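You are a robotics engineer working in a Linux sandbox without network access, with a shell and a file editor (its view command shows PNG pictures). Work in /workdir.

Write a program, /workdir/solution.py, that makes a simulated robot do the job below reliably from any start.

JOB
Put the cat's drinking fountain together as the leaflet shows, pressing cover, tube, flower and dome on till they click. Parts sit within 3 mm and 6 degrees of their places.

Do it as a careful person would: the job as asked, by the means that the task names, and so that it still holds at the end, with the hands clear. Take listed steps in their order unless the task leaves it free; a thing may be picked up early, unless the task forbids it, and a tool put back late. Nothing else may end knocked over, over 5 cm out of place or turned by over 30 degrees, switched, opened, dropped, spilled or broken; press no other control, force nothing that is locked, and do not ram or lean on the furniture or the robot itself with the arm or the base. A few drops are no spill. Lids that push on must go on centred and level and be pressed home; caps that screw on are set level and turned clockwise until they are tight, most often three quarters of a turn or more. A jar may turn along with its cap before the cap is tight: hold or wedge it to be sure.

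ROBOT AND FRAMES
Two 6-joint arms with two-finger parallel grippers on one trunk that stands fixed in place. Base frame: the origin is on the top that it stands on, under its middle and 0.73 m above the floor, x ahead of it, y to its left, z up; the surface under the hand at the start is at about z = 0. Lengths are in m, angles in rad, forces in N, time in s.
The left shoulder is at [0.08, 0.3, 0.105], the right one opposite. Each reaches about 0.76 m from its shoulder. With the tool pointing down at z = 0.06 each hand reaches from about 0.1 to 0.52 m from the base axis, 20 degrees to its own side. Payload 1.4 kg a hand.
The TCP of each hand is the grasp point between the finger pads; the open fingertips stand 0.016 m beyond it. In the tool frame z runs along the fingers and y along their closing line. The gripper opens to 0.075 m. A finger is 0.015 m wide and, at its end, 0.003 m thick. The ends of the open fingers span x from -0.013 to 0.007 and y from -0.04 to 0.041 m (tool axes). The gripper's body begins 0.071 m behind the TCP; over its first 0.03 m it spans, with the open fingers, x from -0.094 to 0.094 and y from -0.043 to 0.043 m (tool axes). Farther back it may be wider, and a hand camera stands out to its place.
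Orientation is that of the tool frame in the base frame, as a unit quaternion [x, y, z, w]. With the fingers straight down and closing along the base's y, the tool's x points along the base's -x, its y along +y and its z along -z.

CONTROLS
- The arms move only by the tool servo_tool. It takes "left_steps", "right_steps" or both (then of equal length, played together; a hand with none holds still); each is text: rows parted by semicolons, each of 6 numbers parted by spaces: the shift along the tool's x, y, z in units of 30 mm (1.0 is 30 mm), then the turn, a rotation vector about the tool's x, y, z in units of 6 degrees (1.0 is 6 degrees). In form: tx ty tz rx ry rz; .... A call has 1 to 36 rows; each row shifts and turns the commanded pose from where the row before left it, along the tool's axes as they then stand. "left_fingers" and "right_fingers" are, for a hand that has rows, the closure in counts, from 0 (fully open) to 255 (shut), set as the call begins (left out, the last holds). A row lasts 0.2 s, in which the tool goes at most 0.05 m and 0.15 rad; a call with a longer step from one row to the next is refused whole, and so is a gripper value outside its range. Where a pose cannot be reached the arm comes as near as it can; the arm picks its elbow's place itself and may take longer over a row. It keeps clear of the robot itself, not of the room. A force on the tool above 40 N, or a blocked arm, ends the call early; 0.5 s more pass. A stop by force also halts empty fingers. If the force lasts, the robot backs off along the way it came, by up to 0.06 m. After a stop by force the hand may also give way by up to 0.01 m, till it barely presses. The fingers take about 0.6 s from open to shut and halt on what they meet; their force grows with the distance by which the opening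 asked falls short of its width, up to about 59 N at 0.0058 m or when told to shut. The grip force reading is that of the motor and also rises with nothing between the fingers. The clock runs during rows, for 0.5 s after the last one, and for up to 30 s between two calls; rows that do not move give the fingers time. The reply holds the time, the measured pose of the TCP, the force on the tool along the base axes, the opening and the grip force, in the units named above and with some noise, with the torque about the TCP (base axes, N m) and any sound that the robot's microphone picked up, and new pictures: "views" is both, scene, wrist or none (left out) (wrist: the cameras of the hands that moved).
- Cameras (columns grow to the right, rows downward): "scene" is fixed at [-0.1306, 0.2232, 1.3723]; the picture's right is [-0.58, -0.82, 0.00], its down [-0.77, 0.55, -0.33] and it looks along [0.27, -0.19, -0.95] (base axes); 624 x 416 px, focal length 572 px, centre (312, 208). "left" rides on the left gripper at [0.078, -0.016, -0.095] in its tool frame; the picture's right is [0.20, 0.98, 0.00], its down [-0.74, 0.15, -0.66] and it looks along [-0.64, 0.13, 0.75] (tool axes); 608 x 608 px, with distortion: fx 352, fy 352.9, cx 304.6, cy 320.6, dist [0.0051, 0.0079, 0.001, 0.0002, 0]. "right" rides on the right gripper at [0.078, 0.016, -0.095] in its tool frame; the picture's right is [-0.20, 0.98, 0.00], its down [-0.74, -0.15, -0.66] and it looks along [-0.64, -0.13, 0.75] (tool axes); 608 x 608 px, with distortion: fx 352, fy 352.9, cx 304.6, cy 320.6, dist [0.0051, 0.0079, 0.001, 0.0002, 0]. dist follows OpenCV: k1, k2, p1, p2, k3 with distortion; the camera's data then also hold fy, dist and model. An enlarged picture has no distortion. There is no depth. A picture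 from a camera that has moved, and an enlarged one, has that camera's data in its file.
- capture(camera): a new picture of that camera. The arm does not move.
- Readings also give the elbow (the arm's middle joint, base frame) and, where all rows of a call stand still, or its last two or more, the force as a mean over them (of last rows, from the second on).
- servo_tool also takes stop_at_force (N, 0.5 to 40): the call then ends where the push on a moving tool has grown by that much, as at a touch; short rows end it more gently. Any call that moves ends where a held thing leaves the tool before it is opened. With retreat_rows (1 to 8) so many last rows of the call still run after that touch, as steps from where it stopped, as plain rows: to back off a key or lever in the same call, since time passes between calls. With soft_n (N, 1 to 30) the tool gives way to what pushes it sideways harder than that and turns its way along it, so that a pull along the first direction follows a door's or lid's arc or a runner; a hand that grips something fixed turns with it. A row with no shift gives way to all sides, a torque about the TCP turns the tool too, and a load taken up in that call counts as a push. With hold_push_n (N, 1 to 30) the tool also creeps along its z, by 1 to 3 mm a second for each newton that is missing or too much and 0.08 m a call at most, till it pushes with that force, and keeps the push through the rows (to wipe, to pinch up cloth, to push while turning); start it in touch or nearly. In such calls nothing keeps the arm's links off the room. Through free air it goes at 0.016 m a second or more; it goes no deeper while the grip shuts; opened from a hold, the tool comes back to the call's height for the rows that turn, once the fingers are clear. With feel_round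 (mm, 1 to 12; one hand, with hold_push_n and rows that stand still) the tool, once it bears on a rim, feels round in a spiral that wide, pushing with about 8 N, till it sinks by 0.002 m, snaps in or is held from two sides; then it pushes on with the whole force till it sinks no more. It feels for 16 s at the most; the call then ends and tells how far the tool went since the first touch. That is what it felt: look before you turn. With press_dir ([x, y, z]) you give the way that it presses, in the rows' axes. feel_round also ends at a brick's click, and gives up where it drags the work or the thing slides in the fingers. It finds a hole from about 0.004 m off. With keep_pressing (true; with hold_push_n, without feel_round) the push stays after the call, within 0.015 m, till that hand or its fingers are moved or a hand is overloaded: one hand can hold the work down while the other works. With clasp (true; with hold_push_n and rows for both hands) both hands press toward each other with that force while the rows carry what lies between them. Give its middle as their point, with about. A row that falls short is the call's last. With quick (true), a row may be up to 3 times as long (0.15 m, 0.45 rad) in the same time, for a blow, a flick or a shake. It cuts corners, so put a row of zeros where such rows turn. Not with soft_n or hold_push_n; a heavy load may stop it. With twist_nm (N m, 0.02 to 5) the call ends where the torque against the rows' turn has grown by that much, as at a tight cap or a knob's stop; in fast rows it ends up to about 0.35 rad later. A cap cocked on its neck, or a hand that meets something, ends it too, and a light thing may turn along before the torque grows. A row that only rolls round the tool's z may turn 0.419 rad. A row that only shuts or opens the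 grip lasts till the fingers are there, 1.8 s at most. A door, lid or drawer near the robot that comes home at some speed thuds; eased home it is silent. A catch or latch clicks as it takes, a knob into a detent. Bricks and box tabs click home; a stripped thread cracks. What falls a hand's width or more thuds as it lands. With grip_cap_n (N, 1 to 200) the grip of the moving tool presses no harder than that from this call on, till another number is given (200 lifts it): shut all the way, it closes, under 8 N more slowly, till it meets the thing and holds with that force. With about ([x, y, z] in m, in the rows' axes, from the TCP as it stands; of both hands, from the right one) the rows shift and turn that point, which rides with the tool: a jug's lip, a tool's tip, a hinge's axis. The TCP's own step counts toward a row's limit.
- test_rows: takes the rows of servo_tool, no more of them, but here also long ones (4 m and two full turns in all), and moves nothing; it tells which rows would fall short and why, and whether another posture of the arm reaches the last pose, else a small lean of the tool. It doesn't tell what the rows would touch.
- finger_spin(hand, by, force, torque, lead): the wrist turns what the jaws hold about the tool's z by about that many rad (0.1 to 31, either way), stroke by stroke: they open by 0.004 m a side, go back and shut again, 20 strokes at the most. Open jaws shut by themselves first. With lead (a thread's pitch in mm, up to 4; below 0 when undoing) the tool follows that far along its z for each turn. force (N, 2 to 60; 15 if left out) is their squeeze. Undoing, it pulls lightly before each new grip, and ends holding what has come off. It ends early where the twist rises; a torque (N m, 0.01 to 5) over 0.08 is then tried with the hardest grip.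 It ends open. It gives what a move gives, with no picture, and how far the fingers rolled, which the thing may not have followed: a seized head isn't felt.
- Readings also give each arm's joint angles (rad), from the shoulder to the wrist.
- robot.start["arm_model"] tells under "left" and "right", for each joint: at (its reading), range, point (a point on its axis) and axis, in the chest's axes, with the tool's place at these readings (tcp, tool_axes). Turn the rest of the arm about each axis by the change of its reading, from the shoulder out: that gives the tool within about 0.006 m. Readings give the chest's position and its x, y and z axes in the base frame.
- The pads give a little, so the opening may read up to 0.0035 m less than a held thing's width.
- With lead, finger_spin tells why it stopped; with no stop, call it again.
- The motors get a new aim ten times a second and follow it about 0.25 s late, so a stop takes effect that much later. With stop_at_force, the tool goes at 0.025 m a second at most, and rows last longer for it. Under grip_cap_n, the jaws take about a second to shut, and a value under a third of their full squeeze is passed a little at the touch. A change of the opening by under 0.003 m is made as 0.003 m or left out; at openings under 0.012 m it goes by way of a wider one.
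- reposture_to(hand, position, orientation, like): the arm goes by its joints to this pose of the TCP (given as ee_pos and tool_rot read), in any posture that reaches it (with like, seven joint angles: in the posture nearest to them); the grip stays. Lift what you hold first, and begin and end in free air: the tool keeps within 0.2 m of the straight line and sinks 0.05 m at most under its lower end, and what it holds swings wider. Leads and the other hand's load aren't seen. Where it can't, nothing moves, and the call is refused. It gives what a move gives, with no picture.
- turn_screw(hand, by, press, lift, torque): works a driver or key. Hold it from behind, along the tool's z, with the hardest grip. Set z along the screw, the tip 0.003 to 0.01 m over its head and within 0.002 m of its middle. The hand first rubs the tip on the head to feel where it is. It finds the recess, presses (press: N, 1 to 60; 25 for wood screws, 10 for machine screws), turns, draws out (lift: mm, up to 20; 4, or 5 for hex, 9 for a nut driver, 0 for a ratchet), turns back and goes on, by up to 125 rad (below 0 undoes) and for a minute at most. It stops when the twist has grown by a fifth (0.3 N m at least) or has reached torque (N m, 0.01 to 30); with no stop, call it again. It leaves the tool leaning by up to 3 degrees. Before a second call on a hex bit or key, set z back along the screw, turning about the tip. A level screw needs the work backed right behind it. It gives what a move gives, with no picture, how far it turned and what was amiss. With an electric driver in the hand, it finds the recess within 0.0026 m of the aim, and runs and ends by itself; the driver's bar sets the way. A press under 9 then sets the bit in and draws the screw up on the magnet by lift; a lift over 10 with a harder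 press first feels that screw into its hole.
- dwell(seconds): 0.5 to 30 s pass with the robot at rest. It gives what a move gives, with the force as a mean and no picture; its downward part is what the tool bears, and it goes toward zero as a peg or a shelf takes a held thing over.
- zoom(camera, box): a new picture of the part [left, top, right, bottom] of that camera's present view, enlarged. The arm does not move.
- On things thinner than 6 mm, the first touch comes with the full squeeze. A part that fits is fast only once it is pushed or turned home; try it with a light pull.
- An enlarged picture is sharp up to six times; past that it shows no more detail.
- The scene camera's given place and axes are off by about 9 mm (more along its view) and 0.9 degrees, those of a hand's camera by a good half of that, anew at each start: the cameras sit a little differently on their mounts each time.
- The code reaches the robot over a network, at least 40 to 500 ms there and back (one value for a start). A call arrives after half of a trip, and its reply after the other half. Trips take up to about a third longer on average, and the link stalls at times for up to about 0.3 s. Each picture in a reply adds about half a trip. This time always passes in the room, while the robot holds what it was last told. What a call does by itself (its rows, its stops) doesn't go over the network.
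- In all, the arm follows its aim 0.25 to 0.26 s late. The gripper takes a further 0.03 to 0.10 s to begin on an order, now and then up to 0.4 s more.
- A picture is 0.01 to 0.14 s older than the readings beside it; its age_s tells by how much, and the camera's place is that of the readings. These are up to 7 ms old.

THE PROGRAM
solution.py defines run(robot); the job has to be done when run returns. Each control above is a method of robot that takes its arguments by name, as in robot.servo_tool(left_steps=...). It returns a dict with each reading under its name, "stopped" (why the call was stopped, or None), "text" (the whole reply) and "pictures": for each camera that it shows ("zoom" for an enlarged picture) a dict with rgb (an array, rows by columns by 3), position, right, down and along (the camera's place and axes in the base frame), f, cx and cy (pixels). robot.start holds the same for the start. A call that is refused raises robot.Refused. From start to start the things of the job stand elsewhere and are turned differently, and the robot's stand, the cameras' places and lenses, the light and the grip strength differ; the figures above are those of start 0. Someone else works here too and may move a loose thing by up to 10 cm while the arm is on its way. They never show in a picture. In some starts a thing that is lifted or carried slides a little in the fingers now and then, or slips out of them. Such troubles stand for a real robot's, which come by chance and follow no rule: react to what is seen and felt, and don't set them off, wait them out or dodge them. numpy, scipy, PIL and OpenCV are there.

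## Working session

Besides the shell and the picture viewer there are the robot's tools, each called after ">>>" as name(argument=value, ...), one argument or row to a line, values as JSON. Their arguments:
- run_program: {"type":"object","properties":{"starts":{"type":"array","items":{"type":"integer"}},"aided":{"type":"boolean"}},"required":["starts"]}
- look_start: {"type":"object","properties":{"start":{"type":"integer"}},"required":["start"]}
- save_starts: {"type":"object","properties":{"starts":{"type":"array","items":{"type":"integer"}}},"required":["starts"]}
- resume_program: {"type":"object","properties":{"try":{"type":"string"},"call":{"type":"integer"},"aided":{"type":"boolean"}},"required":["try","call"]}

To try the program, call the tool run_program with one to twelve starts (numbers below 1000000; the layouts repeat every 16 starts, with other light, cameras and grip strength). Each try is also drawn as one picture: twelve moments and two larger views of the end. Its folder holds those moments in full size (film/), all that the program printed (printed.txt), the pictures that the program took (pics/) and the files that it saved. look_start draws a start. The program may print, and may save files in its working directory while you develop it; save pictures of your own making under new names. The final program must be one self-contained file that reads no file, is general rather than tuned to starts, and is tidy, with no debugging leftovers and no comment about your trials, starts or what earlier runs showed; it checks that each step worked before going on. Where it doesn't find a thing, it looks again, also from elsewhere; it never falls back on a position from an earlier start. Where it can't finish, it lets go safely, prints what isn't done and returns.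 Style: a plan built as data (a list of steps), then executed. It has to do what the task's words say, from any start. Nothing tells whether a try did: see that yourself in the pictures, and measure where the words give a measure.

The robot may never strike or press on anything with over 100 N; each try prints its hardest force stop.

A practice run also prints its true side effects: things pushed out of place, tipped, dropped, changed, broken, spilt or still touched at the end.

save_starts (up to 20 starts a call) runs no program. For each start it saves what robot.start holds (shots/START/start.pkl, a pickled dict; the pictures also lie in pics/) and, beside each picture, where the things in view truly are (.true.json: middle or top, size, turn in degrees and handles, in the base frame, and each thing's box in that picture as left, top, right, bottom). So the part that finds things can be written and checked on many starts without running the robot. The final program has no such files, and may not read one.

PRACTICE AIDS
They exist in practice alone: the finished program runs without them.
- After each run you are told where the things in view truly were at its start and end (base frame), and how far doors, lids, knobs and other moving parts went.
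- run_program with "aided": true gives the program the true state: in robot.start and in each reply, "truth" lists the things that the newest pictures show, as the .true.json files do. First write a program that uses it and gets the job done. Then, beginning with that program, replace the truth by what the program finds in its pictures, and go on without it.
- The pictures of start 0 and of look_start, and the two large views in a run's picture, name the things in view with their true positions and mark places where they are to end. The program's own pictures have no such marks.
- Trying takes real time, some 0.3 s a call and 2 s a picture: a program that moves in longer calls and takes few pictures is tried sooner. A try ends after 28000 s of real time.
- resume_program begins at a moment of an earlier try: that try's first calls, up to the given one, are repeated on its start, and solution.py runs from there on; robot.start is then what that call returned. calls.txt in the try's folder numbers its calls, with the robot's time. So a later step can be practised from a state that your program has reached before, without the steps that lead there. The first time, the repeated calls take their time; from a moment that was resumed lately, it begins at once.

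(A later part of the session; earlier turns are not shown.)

```bash
cd /workdir && cat src/00_head* src/10_shape* src/15_parts* src/20_view*
```

```text
"""Puts the cat's drinking fountain together, part by part, as its leaflet shows.

The parts are found and measured in the hand cameras' pictures by fitting edge models
to them. Each part is picked up, measured again in the fingers, lined up over its seat,
set or pressed down and then checked. Lengths are in metres unless marked as mm.
"""
from contextlib import suppress
from dataclasses import dataclass, replace
from functools import cached_property, lru_cache
from itertools import islice

import cv2
import numpy as np
from scipy.ndimage import median_filter
from scipy.optimize import least_squares
from scipy.sparse.csgraph import dijkstra
from scipy.spatial import ConvexHull, cKDTree
from scipy.spatial.transform import Rotation

MM = 0.001
DEG = np.pi / 180
X, Y, Z = np.eye(3)


# ---------------------------------------------------------------- poses

def turn(vector):
    return cv2.Rodrigues(np.asarray(vector, float))[0]


def turn_vector(rotation):
    return Rotation.from_matrix(rotation).as_rotvec()


def frame(position=(0, 0, 0), rotation=np.eye(3)):
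    pose = np.eye(4)
    pose[:3, :3], pose[:3, 3] = rotation, position
    return pose


def inverse(pose):
    return frame(-pose[:3, :3].T @ pose[:3, 3], pose[:3, :3].T)


def carry(pose, points):
    return np.asarray(points) @ pose[:3, :3].T + pose[:3, 3]


def unit(vector):
    return vector / (np.linalg.norm(vector, axis=-1, keepdims=True) + 1e-12)


def angle(a, b):
    return np.arctan2(np.linalg.norm(np.cross(a, b)), np.dot(a, b))


def swing(a, b):
    """The shortest rotation that takes direction a to direction b."""
    return turn(unit(np.cross(a, b)) * angle(a, b))


def nudged(pose, step):
    """The pose shifted by step[:3] and turned in place by step[3:], in the outer axes."""
    return frame(pose[:3, 3] + step[:3], turn(step[3:]) @ pose[:3, :3])


def shifted(pose, shift):
    return frame(pose[:3, 3] + shift, pose[:3, :3])


def between(a, b):
    """The step that nudges pose a to pose b."""
    return np.r_[b[:3, 3] - a[:3, 3], turn_vector(b[:3, :3] @ a[:3, :3].T)]


def blend(a, b, share):
    return nudged(a, between(a, b) * share)


def polar(radius, angles):
    return np.stack([radius * np.cos(angles), radius * np.sin(angles)], -1)


# ---------------------------------------------------------------- shapes of things

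def along(line, spacing):
    """Evenly spaced points of a chain of straight pieces, each followed by its tangent."""
    pieces = np.diff(line, axis=0)
    ends = np.r_[0, np.cumsum(np.linalg.norm(pieces, axis=1))]
    count = max(2, int(ends[-1] / spacing))
    at = (np.arange(count) + 0.5) / count * ends[-1]
    piece = np.searchsorted(ends, at) - 1
    tangents = unit(pieces)[piece]
    return np.c_[line[piece] + tangents * (at - ends[piece])[:, None], tangents]


def around(radius, z, spacing):
    """Evenly spaced points of a level circle, each followed by its tangent."""
    a = np.linspace(0, 2 * np.pi, max(24, int(2 * np.pi * radius / spacing)), endpoint=False)
    return np.c_[polar(radius, a), 0 * a + z, polar(1, a + np.pi / 2), 0 * a]


class Raster:
    """A filled polygon (mm), a little shrunk, for quick inside tests."""
    CELL = 0.2

    def __init__(self, polygon):
        self.low = polygon.min(0) - 1
        size = ((polygon.max(0) + 1 - self.low) / self.CELL).astype(int) + 1
        cells = np.zeros(size[::-1], np.uint8)
        cv2.fillPoly(cells, [np.round((polygon - self.low) / self.CELL).astype(np.int32)], 1)
        self.cells = cv2.erode(cells, np.ones((5, 5), np.uint8)).astype(bool)

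    def holds(self, a, b):
        column = np.clip((a - self.low[0]) / self.CELL + 0.5, 0, self.cells.shape[1] - 1)
        row = np.clip((b - self.low[1]) / self.CELL + 0.5, 0, self.cells.shape[0] - 1)
        return self.cells[row.astype(int), column.astype(int)]


class Shape:
    """A rigid thing, given in mm, with its origin under its middle and z up.

    profile: closed outline (radius, z) of the turned body; faint: the indices of its corners
    that show no edge; slabs: upright prisms (polygon, bottom, top); marks: further lines;
    fold: how often the shape repeats in a full turn (0: it is round).
    """

    def __init__(self, profile=(), faint=(), slabs=(), marks=(), fold=0, either_end=False):
        self.fold = fold
        self.profile = np.array(profile, float).reshape(-1, 2)
        self.rings = [p for i, p in enumerate(self.profile) if p[0] > 0 and i not in faint]
        self.body = None
        if len(self.profile):
            self.body = Raster(np.where(self.profile == 0, [-1, 0], self.profile))
        self.slabs = [(Raster(np.array(p, float)), low, top) for p, low, top in slabs]
        self.lines = [np.array(mark, float) for mark in marks]
        for polygon, low, top in slabs:
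            loop = np.vstack([polygon, polygon[:1]])
            self.lines += [np.c_[loop, np.full(len(loop), z)] for z in (low, top)]
            sides = unit(np.diff(loop, axis=0))
            sharp = np.sum(sides * np.roll(sides, 1, 0), 1) < 0.5
            self.lines += [np.array([[*p, low], [*p, top]]) for p in loop[:-1][sharp]]
        corners = [around(r, z, 100)[:, :3] for r, z in self.profile] + self.lines
        self.corners = np.vstack(corners) * MM
        self.radius = np.linalg.norm(self.corners[:, :2], axis=1).max()
        self.height = self.corners[:, 2].max()
        self.flips = [np.eye(4)] + [frame(self.height * Z, turn(np.pi * X))] * either_end
        self.spacing = np.clip(self.radius / MM / 22, 0.7, 6)
        self.fixed_edges = np.vstack([along(line, self.spacing) for line in self.lines]
                                     + [around(r, z, self.spacing) for r, z in self.rings])
        self.skin = self._skin(min(3.0, 2 * self.spacing)) * MM

    def _skin(self, spacing):
        """Points all over its surface."""
        points = [self.fixed_edges[:, :3]]
        if self.body:
            outline = along(np.vstack([self.profile, self.profile[:1]]), spacing)
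            points += [around(r, z, spacing)[:, :3] for r, z in outline[:, :2]]
        for raster, low, top in self.slabs:
            cells = np.argwhere(raster.cells[::15, ::15])[:, ::-1] * 15 * raster.CELL + raster.low
            points += [np.c_[cells, np.full(len(cells), z)] for z in (low, top)]
        return np.vstack(points)

    def edges(self, eye):
        """Points and tangents of all edges and of the outlines as seen from eye."""
        eye = eye / MM
        edges = [self.fixed_edges]
        for (r0, z0), (r1, z1) in zip(self.profile, np.roll(self.profile, -1, 0)):
            if z1 - z0 < 1.4 or r0 == 0:
                continue
            cosine = (r0 + (r1 - r0) / (z1 - z0) * (eye[2] - z0)) / (np.hypot(*eye[:2]) + 1e-9)
            if abs(cosine) < 1:
                for a in np.arctan2(eye[1], eye[0]) + np.arccos(cosine) * np.array([-1, 1]):
                    side = np.array([[*polar(r0, a), z0], [*polar(r1, a), z1]])
                    edges.append(along(side, self.spacing))
        edges = np.vstack(edges)
        return edges[:, :3] * MM, edges[:, 3:]

    def holds(self, points):
        x, y, z = np.moveaxis(points / MM, -1, 0)
        inside = self.body.holds(np.hypot(x, y), z) if self.body else np.zeros(x.shape, bool)
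        for raster, low, top in self.slabs:
            level = (z > low + 0.2) & (z < top - 0.2)
            inside[level] |= raster.holds(x[level], y[level])
        return inside

    def hides(self, points, eye):
        """Which of the points lie behind this shape as seen from eye (all in its own frame)."""
        rays = eye - points
        with np.errstate(divide="ignore", invalid="ignore"):
            a = (self.corners.min(0) - points) / rays
            b = (self.corners.max(0) - points) / rays
        first = np.clip(np.nanmax(np.minimum(a, b), 1), 0, 1)
        last = np.clip(np.nanmin(np.maximum(a, b), 1), 0, 1)
        near = last > first
        shares = first[near, None] + (last - first)[near, None] * np.linspace(0, 1, 64)
        hidden = np.zeros(len(points), bool)
        hidden[near] = self.holds(points[near, None] + shares[..., None] * rays[near, None]).any(1)
        return hidden



class Block:
    """A convex body, given by its corners in mm."""

    def __init__(self, corners):
        self.hull = ConvexHull(np.array(corners) * MM)
        self.faces = np.unique(self.hull.equations.round(6), axis=0)

    def distance(self, points):
        return (points @ self.faces[:, :3].T + self.faces[:, 3]).max(-1)

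    def skin(self, spacing):
        """Points all over its surface."""
        points = []
        for corners in self.hull.points[self.hull.simplices]:
            n = int(np.ptp(corners, axis=0).max() / spacing) + 1
            shares = np.array([(i, j, n - i - j) for i in range(n + 1) for j in range(n + 1 - i)])
            points.append(shares @ corners / n)
        points = np.vstack([self.hull.points, *points])
        return points[np.unique(np.round(points / spacing), axis=0, return_index=True)[1]]

    def hides(self, points, eye):
        outside = points @ self.faces[:, :3].T + self.faces[:, 3]
        change = (eye - points) @ self.faces[:, :3].T
        shares = -outside / np.where(np.abs(change) < 1e-12, 1e-12, change)
        first = np.where(change < 0, shares, 0).max(1, initial=0)
        return first < np.where(change >= 0, shares, 1).min(1, initial=1)


def box(xs, ys, zs):
    return Block([(x, y, z) for x in xs for y in ys for z in zs])

def spun(polygon, count, first=0.0):
    """Copies of a flat polygon, turned evenly about the origin."""
    return [np.array(polygon) @ turn(Z * (first + 2 * np.pi * k / count))[:2, :2].T
            for k in range(count)]


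def bar(start, end, width):
    return [(start, -width / 2), (end, -width / 2), (end, width / 2), (start, width / 2)]


def arc(radius, least_x, count):
    return polar(radius, np.linspace(-1, 1, count) * np.arccos(least_x / radius))


PETAL = [(11, -4.5), (22, -10.5), (31, -9.5), (37, -4), (37, 4), (31, 9.5), (22, 10.5), (11, 4.5)]
FILTER_OFFSET = 37.0        # from the fountain's axis to the middle of a filter
HALF_RING = np.vstack([arc(70.5, 3.8, 25), arc(21.2, 3.8, 13)[::-1]]) - [FILTER_OFFSET, 0]

BOARD_TOP = 9 * MM

SHAPES = {
    "board": Shape(slabs=[(bar(-165, 165, 740), 0, 9)], fold=2),
    "holder": Shape([(5.3, 0), (13, 0), (13, 8), (6.3, 8), (5.3, 7)], faint=(0, 4)),
    "peg": Shape([(0, 0), (4.3, 0), (4.3, 12.5), (3.5, 14), (0, 14)], faint=(2,)),
    "basin": Shape([(0, 0), (89, 0), (90, 2), (90, 76), (85.8, 76), (85, 61.7), (78.7, 61.7),
                    (78, 13), (74.5, 9), (26.2, 8.5), (26.2, 14.5), (22.2, 14.5), (22.2, 8.5), (0, 8.5)],
                   faint=(2, 7, 8)),
    "pump": Shape([(0, 0), (21, 1.4), (21, 26), (12.5, 26), (12.5, 29), (10.2, 29), (10.2, 26),
                   (7.1, 26), (5.55, 24.5), (5.55, 11), (0, 11)], faint=(7, 9)),
    "impeller": Shape([(0, 0), (4.3, 0), (5.15, 0.6), (5.15, 14.1), (9, 14.1), (9, 15.65),
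                       (3, 15.65), (3, 24.25), (0, 24.25)], faint=(3, 6),
                      slabs=[(vane, 15.65, 23.6) for vane in spun(bar(3, 8.95, 1.25), 6)], fold=6),
    "cover": Shape([(0, 0), (16.5, 0), (16.5, 13), (15.5, 14), (5, 14), (5, 22.5), (4, 24),
                    (2.9, 24), (0, 24)], faint=(5,)),
    "foam ring": Shape([(23, 0), (29, 0), (29, 19), (21.6, 19), (21.6, 1.4)], faint=(0,)),
    "tube": Shape([(5.5, 0), (8, 0), (8, 58), (5.5, 58)], either_end=True),
    "dish": Shape([(9.4, 0), (74, 0), (74, 12), (83.5, 12), (83.5, 14), (73, 14), (72, 3.5),
                   (19, 3.5), (19, 25), (9.4, 25)],
                  slabs=[(wall, 3.5, 12) for wall in spun(bar(19, 72, 3), 2, 90 * DEG)], fold=2),
    "filter": Shape(slabs=[(HALF_RING, 0, 6), (bar(6, 10, 23.5), 6, 20)], fold=1),
    "plate": Shape([(9.25, 7), (82, 7), (82, 0), (84, 0), (84, 7), (90, 7), (90, 10), (17, 10),
                    (17, 24), (9.25, 24)]),
    "flower": Shape([(5, 0), (12, 0), (12, 26), (5, 26)],
                    slabs=[(petal, 9.3, 11.3) for petal in spun(PETAL, 6)], fold=6),
    "dome": Shape([(0, 0), (16, 0), (16, 9), (15.4, 10.8), (12.8, 13.6), (7, 17), (0, 18)],
                  faint=(2, 4, 5)),
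}

# ---------------------------------------------------------------- pictures and model fitting

class Camera:
    """A pinhole camera at a pose, with the bodies that stand in its way."""

    def __init__(self, picture):
        self.f = float(picture["f"])
        self.centre = np.array([picture["cx"], picture["cy"]]) - 0.5
        self.size = np.array(np.shape(picture["rgb"])[1::-1])
        self.pose, self.blockers = np.eye(4), []

    @property
    def eye(self):
        return self.pose[:3, 3]

    def project(self, points):
        local = (points - self.eye) @ self.pose[:3, :3]
        return self.centre + self.f * local[..., :2] / np.maximum(local[..., 2:], 0.01)

    def rays(self, pixels):
        flat = (np.asarray(pixels) - self.centre) / self.f
        return np.concatenate([flat, np.ones_like(flat[..., :1])], -1) @ self.pose[:3, :3].T

    def contains(self, pixels, margin=4):
        return np.all((pixels > margin) & (pixels < self.size - 1 - margin), -1)

    def hidden(self, points, others=()):
        hidden = ~self.contains(self.project(points))
        for shape, pose in [*others, *self.blockers]:
            back = inverse(pose)
            hidden[~hidden] = shape.hides(carry(back, points[~hidden]), carry(back, self.eye))
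        return hidden

    def visible_edges(self, shape, pose, others=()):
        """The edge points and tangents of a shape, in its own frame, that are in plain view."""
        points, tangents = shape.edges(carry(inverse(pose), self.eye))
        seen = ~self.hidden(carry(pose, points), [(shape, pose), *others])
        return points[seen], tangents[seen]

    def share_seen(self, shape, pose, others):
        """How much of what a shape turns toward the camera is not hidden by anything else."""
        points = shape.edges(carry(inverse(pose), self.eye))[0]
        points = points[::len(points) // 90 + 1]
        points = carry(pose, points[~shape.hides(points, carry(inverse(pose), self.eye))])
        return np.mean(~self.hidden(points, [other for other in others if other[0] is not shape]))

    def edge_normals(self, points, tangents):
        along = self.project(points + tangents * 1e-4) - self.project(points)
        return unit(along[..., ::-1] * [-1, 1])


class View(Camera):
    """One picture, and the edges that it shows."""
    BINS = 8

    def __init__(self, picture):
        super().__init__(picture)
        self.rgb = np.asarray(picture["rgb"], np.uint8)
        if "dist" in picture:
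            lens, ideal = np.eye(3), np.diag([self.f, self.f, 1.0])
            lens[0, 0], lens[1, 1] = self.f, picture.get("fy", self.f)
            lens[:2, 2] = ideal[:2, 2] = self.centre
            maps = cv2.initUndistortRectifyMap(lens, np.asarray(picture["dist"], float), None,
                                               ideal, tuple(map(int, self.size)), cv2.CV_32FC1)
            self.rgb = cv2.remap(self.rgb, *maps, cv2.INTER_CUBIC, borderMode=cv2.BORDER_REPLICATE)
        self._find_edges(0.8 if "dist" in picture else 1.2)

    def _find_edges(self, blur):
        image = cv2.GaussianBlur(self.rgb.astype(np.float32), (0, 0), blur)
        grey = image.mean(2)
        layers = np.dstack([grey, 0.5 * (image[..., 0] - image[..., 2])])
        gx, gy = (cv2.Scharr(layers, cv2.CV_32F, *d, scale=1 / 32) for d in ((1, 0), (0, 1)))
        xx, yy, xy = (gx * gx).sum(2), (gy * gy).sum(2), (gx * gy).sum(2)
        strength = np.sqrt(xx + yy)
        heading = 0.5 * np.arctan2(2 * xy, xx - yy)
        relative = strength / np.sqrt(cv2.GaussianBlur(grey, (0, 0), 3) + 10)
        level = 100 * relative / (np.percentile(relative[grey < 250], 30) + 0.002)
        level = np.minimum(level, 30000)
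        found = cv2.Canny((level * np.cos(heading)).astype(np.int16),
                          (level * np.sin(heading)).astype(np.int16), 330, 600, L2gradient=True)
        found[:3], found[-3:], found[:, :3], found[:, -3:] = 0, 0, 0, 0
        rows, columns = np.nonzero(found)
        self.headings = heading[rows, columns]
        normals = polar(1, self.headings)
        pixels = np.c_[columns, rows].astype(np.float32)
        before, low, middle, high, after = (sample(strength, pixels + k * normals)
                                            for k in (-2.7 * blur, -1, 0, 1, 2.7 * blur))
        peak = np.clip(0.5 * (high - low) / np.maximum(2 * middle - low - high, 1e-6), -0.7, 0.7)
        crisp = np.minimum(before, after) < 0.42 * middle
        self.edge_points = (pixels + peak[:, None] * normals)[crisp]
        self.headings = self.headings[crisp]
        self.contrasts = relative[rows, columns][crisp]
        faintness = np.maximum(-np.log2(self.contrasts), 0) * blur
        self.edge_tree = cKDTree(np.c_[self.edge_points, polar(3, 2 * self.headings), faintness])

    @cached_property
    def gaps(self):
        """For each direction, every pixel's distance to the next edge that runs that way."""
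        gaps = np.empty((self.BINS, *self.size[::-1]), np.float32)
        for k in range(self.BINS):
            alike = np.cos(2 * (self.headings - k * np.pi / self.BINS)) > np.cos(48 * DEG)
            alike &= self.contrasts > 0.25
            empty = np.ones(self.size[::-1], np.uint8)
            columns, rows = np.round(self.edge_points[alike]).astype(int).T
            empty[rows, columns] = 0
            gaps[k] = cv2.distanceTransform(empty, cv2.DIST_L2, 3)
        return gaps

    @cached_property
    def free(self):
        """For each pixel: 0 where the hand hides the room, rising to 1 well inside the rest."""
        columns, rows = (np.arange(0, size, 8) + 3.5 for size in self.size)
        pixels = np.stack(np.meshgrid(columns, rows), -1).reshape(-1, 2)
        seen = ~self.hidden(self.eye + 0.3 * self.rays(pixels)).reshape(len(rows), len(columns))
        inside = cv2.distanceTransform(seen.astype(np.uint8), cv2.DIST_L2, 3)
        return cv2.resize(np.clip(inside / 4 - 0.3, 0, 1), tuple(map(int, self.size))) ** 3

    def match(self, points, tangents):
        """For edge points in the room: the offset (px) to the nearest like edge in the picture,
        the distance to it, and how the offset changes as the point moves."""
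        pixels, normals = self.project(points), self.edge_normals(points, tangents)
        headings = np.arctan2(normals[:, 1], normals[:, 0])
        _, nearest = self.edge_tree.query(np.c_[pixels, polar(3, 2 * headings), 0 * headings])
        apart = self.edge_points[nearest] - pixels
        offsets = np.sum(apart * normals, 1)
        aside = np.abs(apart[:, 0] * normals[:, 1] - apart[:, 1] * normals[:, 0])
        distance = np.hypot(offsets, np.maximum(aside - 1.5, 0))
        distance = np.hypot(distance, np.maximum(1.8 - 6 * self.contrasts[nearest], 0))
        distance[np.cos(2 * (self.headings[nearest] - headings)) < 0.6] += 50
        depth = (points - self.eye) @ self.pose[:3, 2]
        slope = np.c_[self.f * normals, -np.sum((pixels - self.centre) * normals, 1)]
        return offsets, distance, slope / depth[:, None] @ self.pose[:3, :3].T


def sample(image, pixels):
    """Interpolated values of an image at the given (column, row) places."""
    count = len(pixels)
    padded = np.resize(np.asarray(pixels, np.float32), (count // 1000 + 1, 1000, 2))
    values = cv2.remap(image, padded, None, cv2.INTER_LINEAR, borderMode=cv2.BORDER_REPLICATE)
    return values.reshape(-1, *image.shape[2:])[:count]
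```

```bash
cd /workdir && cat src/25_fit* src/30_arm*
```

```text
@dataclass
class Fit:
    pose: np.ndarray
    support: float          # the share of the expected edges that the pictures show
    count: int              # how many edge points were expected in view
    doubt: np.ndarray       # covariance of the pose


def doubt_of(shift, tilt, spin=0.0, axes=np.eye(3), pivot=(0, 0, 0)):
    """The covariance of a pose: it may shift along the room's axes, and tilt and spin about
    its own, round a point of its own."""
    spreads = np.r_[np.broadcast_to(shift, 3), np.broadcast_to(tilt, 2), spin] + 2e-5
    effect = np.eye(6)
    effect[:3, 3:], effect[3:, 3:] = np.cross(axes @ pivot, axes.T).T, axes
    return effect @ np.diag(spreads ** 2) @ effect.T


def doubt_along(axes, shifts, turns, lever=(0, 0, 0)):
    """The covariance of a pose that may shift along the given axes, and turn about them round
    a point at the end of the lever."""
    effect = np.kron(np.eye(2), axes)
    effect[:3, 3:] = np.cross(lever, axes.T).T
    return effect @ np.diag(np.r_[shifts, turns] ** 2) @ effect.T


def root(matrix):
    """The symmetric square root of a covariance or of its inverse."""
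    values, vectors = np.linalg.eigh(matrix)
    return vectors * np.sqrt(np.maximum(values, 0)) @ vectors.T


def grain(view, pose):
    """How many pixels a model's edge may be off: one, or more where the picture is very fine."""
    return max(1.0, 0.13 * MM * view.f / np.linalg.norm(pose[:3, 3] - view.eye))


def edge_terms(view, points, tangents, pose):
    """Offsets and distances of model edges from the picture's, in grains; their slopes by the
    pose; and how much each point counts, which is less where its edge is seen end on."""
    placed, tangents = carry(pose, points), tangents @ pose[:3, :3].T
    offsets, distance, slope = (term / grain(view, pose) for term in view.match(placed, tangents))
    counts = 1 - np.sum(tangents * unit(placed - view.eye), 1) ** 2
    return offsets, distance, np.c_[slope, np.cross(placed - pose[:3, 3], slope)], counts


def refine(views, shape, pose, prior, doubt, others=(), reach=5.0):
    """Pulls the model's edges onto the nearest edges of the pictures."""
    belief = np.linalg.inv(doubt)
    for k, width in enumerate(np.r_[np.geomspace(reach, 1.5, 7), 1.5, 1.5]):
        if k % 4 == 0:
            edges = [view.visible_edges(shape, pose, others) for view in views]
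            if sum(len(points) for points, _ in edges) < 12:
                return Fit(pose, 0.0, 0, doubt)
        terms = [edge_terms(view, *seen, pose) for view, seen in zip(views, edges) if len(seen[0])]
        offsets, distance, slope, counts = map(np.concatenate, zip(*terms))
        weights = counts * np.maximum(1 - (distance / width) ** 2, 0) ** 2
        weights *= min(1, 60 / (weights.sum() + 1)) / (0.3 * width) ** 2
        knowledge = belief + slope.T @ (slope * weights[:, None])
        pull = slope.T @ (weights * offsets) + belief @ between(pose, prior)
        pose = nudged(pose, np.linalg.solve(knowledge, pull))
    support = np.sum(counts * np.exp(-0.5 * distance ** 2)) / (counts.sum() + 5)
    return Fit(pose, float(support), counts.sum(), np.linalg.inv(knowledge))


def search(view, shape, prior, doubt, others=(), keep=4, draws=1200):
    """Likely poses within the doubt round the prior, found by a swarm of trial poses."""
    random = np.random.default_rng(0)
    points, tangents = view.visible_edges(shape, prior, others)
    if len(points) < 12:
        return []
    _, _, slope, counts = edge_terms(view, points, tangents, prior)
    chosen = np.argsort(random.exponential(size=len(counts)) / (counts + 1e-6))[:130]
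    points, tangents, slope = points[chosen], tangents[chosen], slope[chosen]
    sensitivity, belief = slope.T @ slope / len(points), np.linalg.inv(doubt)
    normals = view.edge_normals(carry(prior, points), tangents @ prior[:3, :3].T)
    bins = np.round(np.arctan2(normals[:, 1], normals[:, 0]) / np.pi * View.BINS).astype(int) % View.BINS
    arms, pixel = points @ prior[:3, :3].T, grain(view, prior)
    steps = random.standard_normal((draws, 6)) @ root(doubt)
    widest = np.clip(np.sqrt(np.trace(sensitivity @ doubt)) / 3, 2.5, 14)
    for width in np.geomspace(widest, 1.8, 5):
        turns = Rotation.from_rotvec(steps[:, 3:]).as_matrix()
        pixels = view.project(arms @ turns.transpose(0, 2, 1) + (prior[:3, 3] + steps[:, :3])[:, None])
        columns, rows = np.moveaxis(np.clip(pixels + 0.5, 0, view.size - 1).astype(int), -1, 0)
        scores = np.mean(np.exp(-0.5 * (view.gaps[bins, rows, columns] / width / pixel) ** 2), 1)
        scores -= 0.004 * np.sum(steps @ belief * steps, 1)
        best = steps[np.argsort(-scores)[:draws // 12]]
        jitter = root(np.linalg.inv(sensitivity / (0.4 * width) ** 2 + 4 * belief))
        steps = np.repeat(best, 12, 0)
        steps = np.vstack([best, steps + random.standard_normal(steps.shape) @ jitter])
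    found = []
    for step in best:
        if all((step - other) @ sensitivity @ (step - other) > 2.5 ** 2 for other in found):
            found.append(step)
    return [nudged(prior, step) for step in found[:keep]]


def locate(views, shape, prior, doubt, others=(), keep=4):
    """The best fit of a shape within the doubt round the prior; the first view leads."""
    starts = search(views[0], shape, prior, doubt, others, keep) or [prior]
    fits = [refine(views, shape, start, prior, doubt, others) for start in starts]
    belief = np.linalg.inv(doubt)

    def merit(fit):
        step = between(prior, fit.pose)
        return fit.support - 0.004 * step @ belief @ step
    return max(fits, key=merit)


def fuse(prior, doubt, fits):
    """The pose that agrees best with several independent fits."""
    weights = [np.linalg.inv(fit.doubt) for fit in fits]
    knowledge = np.linalg.inv(doubt) + sum(weights)
    pull = sum((weight @ between(prior, fit.pose) for weight, fit in zip(weights, fits)), np.zeros(6))
    return nudged(prior, np.linalg.solve(knowledge, pull)), np.linalg.inv(knowledge)


# ---------------------------------------------------------------- the arms

class Mishap(Exception):
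    """Something did not go as it should; the step may be tried again."""


class NoWay(Mishap):
    """A move was not begun, as the arm cannot get there."""


class Linkage:
    """The geometry of one arm; works on many postures at once."""

    def __init__(self, rest, limits, points, axes, tool):
        self.rest, self.limits, self.points, self.axes, self.tool = rest, limits, points, axes, tool
        self.crosses = np.cross(np.eye(3), axes[:, None])

    def bent(self, errors):
        """The same arm with offsets on its six joints, a lean of its base (two angles) and a
        shift of the tool in the posture of rest."""
        lean = frame(rotation=turn([*errors[6:8], 0]))
        lean[:3, 3] = self.tool[:3, 3] - carry(lean, self.pose(self.rest + errors[:6])[:3, 3])
        lean[:3, 3] += errors[8:11]
        return Linkage(self.rest - errors[:6], self.limits, carry(lean, self.points),
                       self.axes @ lean[:3, :3].T, lean @ self.tool)

    def chain(self, postures):
        """The tool's poses, and a point and the direction of each joint's axis."""
        turned = (postures - self.rest)[..., None, None]
        moves = np.zeros((*postures.shape, 4, 4)) + np.eye(4)
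        moves[..., :3, :3] += (np.sin(turned) * self.crosses
                               + (1 - np.cos(turned)) * (self.crosses @ self.crosses))
        moves[..., :3, 3] = self.points - (moves[..., :3, :3] @ self.points[..., None])[..., 0]
        for joint in range(1, 6):
            moves[..., joint, :, :] = moves[..., joint - 1, :, :] @ moves[..., joint, :, :]
        points = (moves[..., :3, :3] @ self.points[..., None])[..., 0] + moves[..., :3, 3]
        axes = (moves[..., :3, :3] @ self.axes[..., None])[..., 0]
        return moves[..., 5, :, :] @ self.tool, points, axes

    def pose(self, postures):
        return self.chain(postures)[0]

    def solve(self, goals, seeds=None):
        """Postures for the given tool poses, and for each whether it is in reach."""
        goals = np.reshape(goals, (-1, 4, 4))
        postures = self.guess(goals) if seeds is None else np.zeros((len(goals), 6)) + seeds
        low, high = self.limits[:, 0] + JOINT_MARGIN, self.limits[:, 1] - JOINT_MARGIN
        weights = np.array([1, 1, 1, 0.2, 0.2, 0.2])
        todo = np.arange(len(goals))
        for _ in range(25):
            tools, points, axes = self.chain(postures[todo])
            turns = turn_vector(goals[todo, :3, :3] @ tools[:, :3, :3].transpose(0, 2, 1))
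            errors = np.c_[goals[todo, :3, 3] - tools[:, :3, 3], turns] * weights
            slopes = np.dstack([np.cross(axes, tools[:, None, :3, 3] - points), axes]) * weights
            steps = np.linalg.solve(slopes @ slopes.transpose(0, 2, 1) + 2e-5 * np.eye(6),
                                    slopes @ errors[..., None])[..., 0]
            postures[todo] += steps / np.maximum(1, np.abs(steps).max(1, keepdims=True) / 0.5)
            todo = todo[np.linalg.norm(errors, axis=1) > 5e-5]
            if not len(todo):
                break
        reached = np.all((postures > low) & (postures < high), 1)
        reached[todo] = False
        return postures, reached

    def guess(self, goals):
        """Postures that face the goals, with the wrist rolled about right."""
        wrist = carry(inverse(self.tool), self.points[4] + self.axes[4]
                      * ((self.points[5] - self.points[4]) @ self.axes[4]))
        outward = (goals[:, :3, :3] @ wrist + goals[:, :3, 3] - self.points[0]) * [1, 1, 0]
        left = np.cross(Z, outward)
        roll = np.arctan2(-np.sum(goals[:, :3, 0] * left, 1), np.sum(goals[:, :3, 1] * left, 1))
        postures = np.tile(self.rest, (len(goals), 1))
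        postures[:, 0] = np.arctan2(outward[:, 1], outward[:, 0]) * np.sign(self.axes[0, 2])
        postures[:, 5] = roll * np.sign(self.axes[5, 2])
        return postures


JOINT_MARGIN = 0.03
FRICTION = np.array([5, 10, 7, 6, 6, 7]) * 1e-3     # how far each joint trails its command
STIFFNESS = np.array([80, 80, 80, 10, 10, 10])      # N m per rad
SHOULDER = np.eye(6)[1]
SHAKE = 0.016 * (-0.75) ** np.arange(7)             # a dying wiggle that frees the joints
FULL_GAP = 0.075
ARM_RADIUS = 0.045

# One finger, in tool axes, with y counted outward from its gripping face.
FINGER_TIP = [(7, 0, 16), (-5, 0, 16), (7, 3, 14), (-5, 3, 14),
              (7, 0, -13), (7, 8, -13), (-30, 0, -13), (-30, 6, -13)]
FINGER_ROOT = [(7, 0, -13), (7, 8, -13), (-30, 0, -13), (-30, 6, -13),
               (7, 0, -71), (7, 28, -60), (-90, 0, -66), (-90, 10, -66), (-90, 10, -71)]
FINGER_OUTLINE = [[(7.05, 3.12, 13.1), (7.02, 7.39, -10.8)], [(7.27, 8.48, -14.8), (7.26, 22, -47)],
                  [(5, 0, 15), (-4, 0, 14.9)], [(-8.19, -0.48, 10.15), (-51.54, 2.36, -37.4)]]
PALM = box((-94, 8), (-48, 48), (-105, -69))
WRIST = box((-82, -6), (-38, 38), (-215, -105))
CAMERA = box((8, 100), (-40, 40), (-125, -71))


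def both_fingers(points, gap):
    return [(np.array(points) + [0, gap / 2 / MM, 0]) * [1, side, 1] for side in (-1, 1)]


@lru_cache(None)
def hand_blocks(gap_mm):
    fingers = [Block(corners) for piece in (FINGER_TIP, FINGER_ROOT)
               for corners in both_fingers(piece, gap_mm * MM)]
    return [*fingers, PALM, WRIST, CAMERA]


@lru_cache(None)
def hand_skin(gap_mm):
    return np.vstack([block.skin((3 if k < 2 else 8) * MM)
                      for k, block in enumerate(hand_blocks(gap_mm))])


class Arm:
    """One arm with its gripper and camera. Poses are true ones, as far as they are known."""

    def __init__(self, robot, name):
        self.robot, self.name = robot, name
        model = robot.start["arm_model"][name]
        self.joints = np.linalg.norm(model["axis"], axis=1) > 0.5
        rest, limits, points, axes = (np.array(model[key])[self.joints]
                                      for key in ("at", "range", "point", "axis"))
        chest = np.array(robot.start["chest position"])
        tool = frame(model["tcp"] + chest, upright(np.transpose(model["tool_axes"])))
        self.told = self.true = Linkage(rest, limits, points + chest, unit(axes), tool)
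        self.side = np.sign(points[0, 1])
        self.mount_error = self.finger_mount = np.eye(4)
        self.held = self.hold = self.grip = None    # the thing in the fingers, how, and at what pose
        self.read(robot.start)
        self.lens = robot.start["pictures"][name]
        self.mount = inverse(self.reading) @ camera_pose(self.lens)
        self.other = None
        self.clicked = False                # whether a click has been heard in this arm's moves
        self.failures = []                  # postures from which a grasp went wrong
        self.aim = self.reading             # where the present command would bring the reading

    def read(self, reply):
        value = lambda key: np.array(reply[f"{self.name}_{key}"])
        self.reading = frame(value("ee_pos"), Rotation.from_quat(value("tool_rot")).as_matrix())
        self.posture = value("joint angles")[self.joints]
        self.gap = float(value("finger_gap"))
        self.force = value("contact_force")

    def corrected(self, posture, reading, linkage=None):
        return (linkage or self.true).pose(posture) @ inverse(self.told.pose(posture)) @ reading

    @property
    def tool(self):
        return self.corrected(self.posture, self.reading)

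    @property
    def blocks(self):
        return hand_blocks(round(self.gap / MM))

    def bad_luck(self, postures):
        """For each posture, about how many grasps have failed from there."""
        return sum(1.5 * np.exp(-np.sum((postures - failure) ** 2, 1) / 0.1) for failure in self.failures)

    def posture_at(self, heading, radius, height, pitch, roll):
        """The posture that holds the tool so, seen from the arm's base; angles in degrees,
        counted toward the other arm."""
        facing = turn(-self.side * heading * DEG * Z)
        rotation = facing @ turn(-pitch * DEG * Y) @ turn(-self.side * roll * DEG * Z) @ turn(np.pi * Y)
        position = self.told.points[0] * [1, 1, 0] + facing @ [radius, 0, height]
        postures, reached = self.told.solve(frame(position, rotation))
        return postures[0] if reached[0] else None

    def rows(self, postures, pace):
        """The rows that lead from the present aim through the postures, and the pose after each."""
        rows, poses, here = [], [], self.aim
        for pose in self.told.pose(np.array(postures)):
            step = between(here, pose)
            count = int(max(np.linalg.norm(step[:3]), np.linalg.norm(step[3:]) / 3.5) / pace) + 1
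            for _ in range(count):
                rows.append((step.reshape(2, 3) / count @ here[:3, :3] / [[0.03], [6 * DEG]]).ravel())
                here = nudged(here, step / count)
                poses.append(here)
        return rows, poses

    def steps(self, rows):
        text = "; ".join(" ".join(f"{value:.4f}" for value in row) for row in rows)
        return {f"{self.name}_steps": text}

    def send(self, rows, **options):
        reply = self.robot.servo_tool(**self.steps(rows), **options)
        self.clicked |= "snap" in str(reply.get("heard"))
        for arm in self, self.other:
            arm.read(reply)
        for arm in self, self.other:
            if arm.held and arm.gap < min(arm.hold.width / 2, arm.hold.width - 3) * MM:
                arm.aim = arm.reading
                thing = arm.let_go()
                thing.lose()
                raise Mishap(f"the {thing.kind} has slipped out of the fingers")
        return reply

    def let_go(self):
        """Notes that the held thing now stands by itself."""
        thing, self.held = self.held, None
        thing.pose = self.tool @ self.grip
        return thing

    def test(self, postures):
        """Asks the robot whether it could go through the postures."""
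        rows = self.rows(postures, 0.2)[0]
        if len(rows) > 36 or "every row" not in self.robot.test_rows(**self.steps(rows))["text"]:
            raise NoWay(f"the {self.name} arm cannot go that way")

    def follow(self, postures):
        """Moves through the postures."""
        rows, poses = self.rows(postures, 0.04)
        for first in range(0, len(rows), 36):
            reply = self.send(rows[first:first + 36])
            self.aim = poses[first:first + 36][-1]
            short = np.linalg.norm(between(self.aim, self.reading)[:3]) > 0.025
            if short or reply["stopped"] or "out of reach" in reply["text"]:
                self.aim = self.reading
            if short or reply["stopped"]:
                raise Mishap(f"the {self.name} arm's move ended early ({reply['stopped']})")

    def line(self, goal, start=None):
        """Postures along the straight line to a tool pose."""
        start = self.tool if start is None else start
        step = between(start, goal)
        count = int(max(np.linalg.norm(step[:3]) / 0.012, np.linalg.norm(step[3:]) / 0.08)) + 1
        poses = [nudged(start, step * (k + 1) / count) for k in range(count)]
        postures, reached = self.true.solve(poses, self.posture)
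        if not reached[-1]:
            raise Mishap(f"the {self.name} arm cannot reach where it should go")
        return postures

    def glide(self, goal):
        """A short straight move, with the command leading each joint by its friction."""
        postures = self.line(goal)
        lead = FRICTION * np.tanh((postures - self.posture) / 0.004)
        self.follow([*(postures + lead), postures[-1] + lead[-1]])

    def settle(self, goal, within=1.0 * MM, spot=np.eye(4)):
        """Brings the tool to rest at a pose in free air nearby; what counts is a spot of it."""
        for _ in range(6):
            postures = self.line(goal)
            self.follow([*postures, *(postures[-1] + SHAKE[:, None]), postures[-1]])
            miss = between(self.tool @ spot, goal @ spot)
            self.aim = blend(self.aim, self.reading, 0.8)
            if np.linalg.norm(miss * [1, 1, 0.25, 0.03, 0.03, 0.02]) < within:
                return

    def reach(self, goal, within=1.0 * MM):
        """Glides to a pose close to things, and makes up for what it is left short."""
        self.glide(goal)
        for _ in range(3):
            miss = between(self.tool, goal)
            if np.linalg.norm(miss[:3]) < within:
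                return
            self.nudge(miss * 0.8)

    def nudge(self, step):
        """Moves the command by a step, without regard to where the tool is."""
        self.urge(self.told.solve(nudged(self.aim, step), self.posture)[0][0])

    @property
    def command(self):
        return self.told.solve(self.aim, self.posture)[0][0]

    def urge(self, posture):
        """Gently moves the command to a posture, whether or not the arm is free to follow."""
        rows, poses = self.rows([*sweep(self.command, posture, 0.005)[-30:], posture], 0.01)
        self.aim = poses[-1]
        reply = self.send(rows)
        if reply["stopped"] or "out of reach" in reply["text"]:
            self.aim = self.reading
            raise Mishap(f"the {self.name} arm's push ended early ({reply['stopped']})")

    def levers(self, point):
        """How far a point that rides with the tool sinks for each joint's turn."""
        _, points, axes = self.true.chain(self.posture)
        return np.cross(axes, point - points) @ -Z

    def bear(self, tool, point, force):
        """Holds the tool at a pose while it presses straight down, through a point."""
        self.urge(self.true.solve(tool, self.posture)[0][0] + force * self.levers(point) / STIFFNESS)

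    def unload(self):
        """Eases a downward push off without lifting anything."""
        for _ in range(12):
            self.aim = self.reading
            if self.force[2] < 4:
                break
            self.nudge(np.r_[0, 0, max(4, 1.3 * (self.force[2] - 4)) * MM, 0, 0, 0])

    def set_fingers(self, gap, squeeze=200):
        closure = int(np.clip(255 * (1 - gap / FULL_GAP), 0, 255))
        return self.send(np.zeros((4 if gap else 7, 6)), grip_cap_n=squeeze,
                         **{f"{self.name}_fingers": closure})

    def camera(self, tool):
        """The hand's camera, if the tool stood at this pose."""
        camera = Camera(self.lens)
        camera.pose = tool @ self.mount_error @ self.mount
        camera.blockers = [(block, tool) for block in self.blocks[:5]] + self.other.bodies()
        return camera

    def bodies(self):
        """The hand and what it holds, as they stand."""
        tool = self.tool
        load = [(self.held.shape, tool @ self.grip)] if self.held else []
        return [(block, tool) for block in self.blocks] + load

    def bones(self, postures):
        """Points along the middle of the upper arm and the forearm."""
        joints = self.true.chain(postures)[1]
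        shares = np.linspace(0, 1, 9)[:, None]
        return np.concatenate([joints[..., k, None, :] * (1 - shares) + joints[..., k + 1, None, :] * shares
                               for k in (1, 2)] + [joints[..., 4:5, :]], -2)

    def cloud(self):
        """Points all over the arm and what it holds."""
        ball = unit(np.random.default_rng(0).standard_normal((60, 3))) * ARM_RADIUS
        load = [carry(self.grip, self.held.shape.skin)] if self.held else []
        return np.vstack([carry(self.tool, np.vstack([hand_skin(round(self.gap / MM)), *load])),
                          (self.bones(self.posture)[:, None] + ball).reshape(-1, 3)])

    @cached_property
    def lookouts(self):
        """A large stock of postures in which the camera looks down at the table."""
        low, high = self.told.limits.T + [[0.08], [-0.08]]
        low, high = np.maximum(low, [-2.2, -1.1, 0.3, 0, 1, -2]), np.minimum(high, [2.2, 1.6, 2.6, 2, 2.1, 2])
        postures = np.random.default_rng(0).uniform(low, high, (150000, 6))
        tools = self.told.pose(postures)
        radius = np.linalg.norm(tools[:, :2, 3] - self.told.points[0, :2], axis=1)
        useful = ((tools[:, 2, 3] > 0.07) & (tools[:, 2, 3] < 0.3) & (tools[:, 2, 2] < -0.55)
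                  & (radius > 0.17) & (radius < 0.48) & (tools[:, 0, 3] > 0.02)
                  & (tools[:, 0, 3] < 0.44) & (np.abs(tools[:, 1, 3]) < 0.38))
        return postures[useful]

    def look(self, points=None):
        """A picture: the whole view, or enlarged to show the given points of the room."""
        if points is None:
            return self.view_of(self.robot.capture(camera=self.name)["pictures"][self.name])
        camera = self.camera(self.tool)
        pixels, size = camera.project(points), camera.size
        low, high = np.clip(pixels.min(0), 0, size), np.clip(pixels.max(0), 0, size)
        side = int(np.clip((high - low).max() + 16, size.min() / 5, size.min()))
        corner = np.clip((low + high - side) / 2, 0, size - side).astype(int)
        reply = self.robot.zoom(camera=self.name, box=[*corner.tolist(), *(corner + side).tolist()])
        return self.view_of(reply["pictures"]["zoom"])

    def view_of(self, picture):
        view = View(picture)
        view.arm, view.posture, view.reading, view.blocks = self, self.posture, self.reading, self.blocks
        view.mount = inverse(self.reading) @ camera_pose(picture)
        view.strangers = self.other.bodies()
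        self.place_view(view)
        return view

    def place_view(self, view):
        tool = self.corrected(view.posture, view.reading)
        view.pose = tool @ self.mount_error @ view.mount
        view.blockers = [(block, tool) for block in view.blocks[:5]] + view.strangers

    def measure_mount(self):
        """Finds how the camera sits on the hand from where its own open fingers show."""
        outline = Shape(marks=[line for piece in FINGER_OUTLINE for line in both_fingers(piece, self.gap)],
                        fold=1)
        views = [self.look(), self.look(carry(self.tool, outline.corners))]
        for view in views:
            view.blockers = []
        doubt = doubt_of(4 * MM, 0.4 * DEG, 0.4 * DEG)
        fit = locate(views, outline, self.tool, doubt)
        self.mount_error = self.finger_mount = inverse(fit.pose) @ self.tool @ self.mount_error
        return fit.support


def upright(matrix):
    return Rotation.from_matrix(matrix).as_matrix()


def camera_pose(picture):
    return frame(picture["position"], upright(np.c_[picture["right"], picture["down"], picture["along"]]))
```

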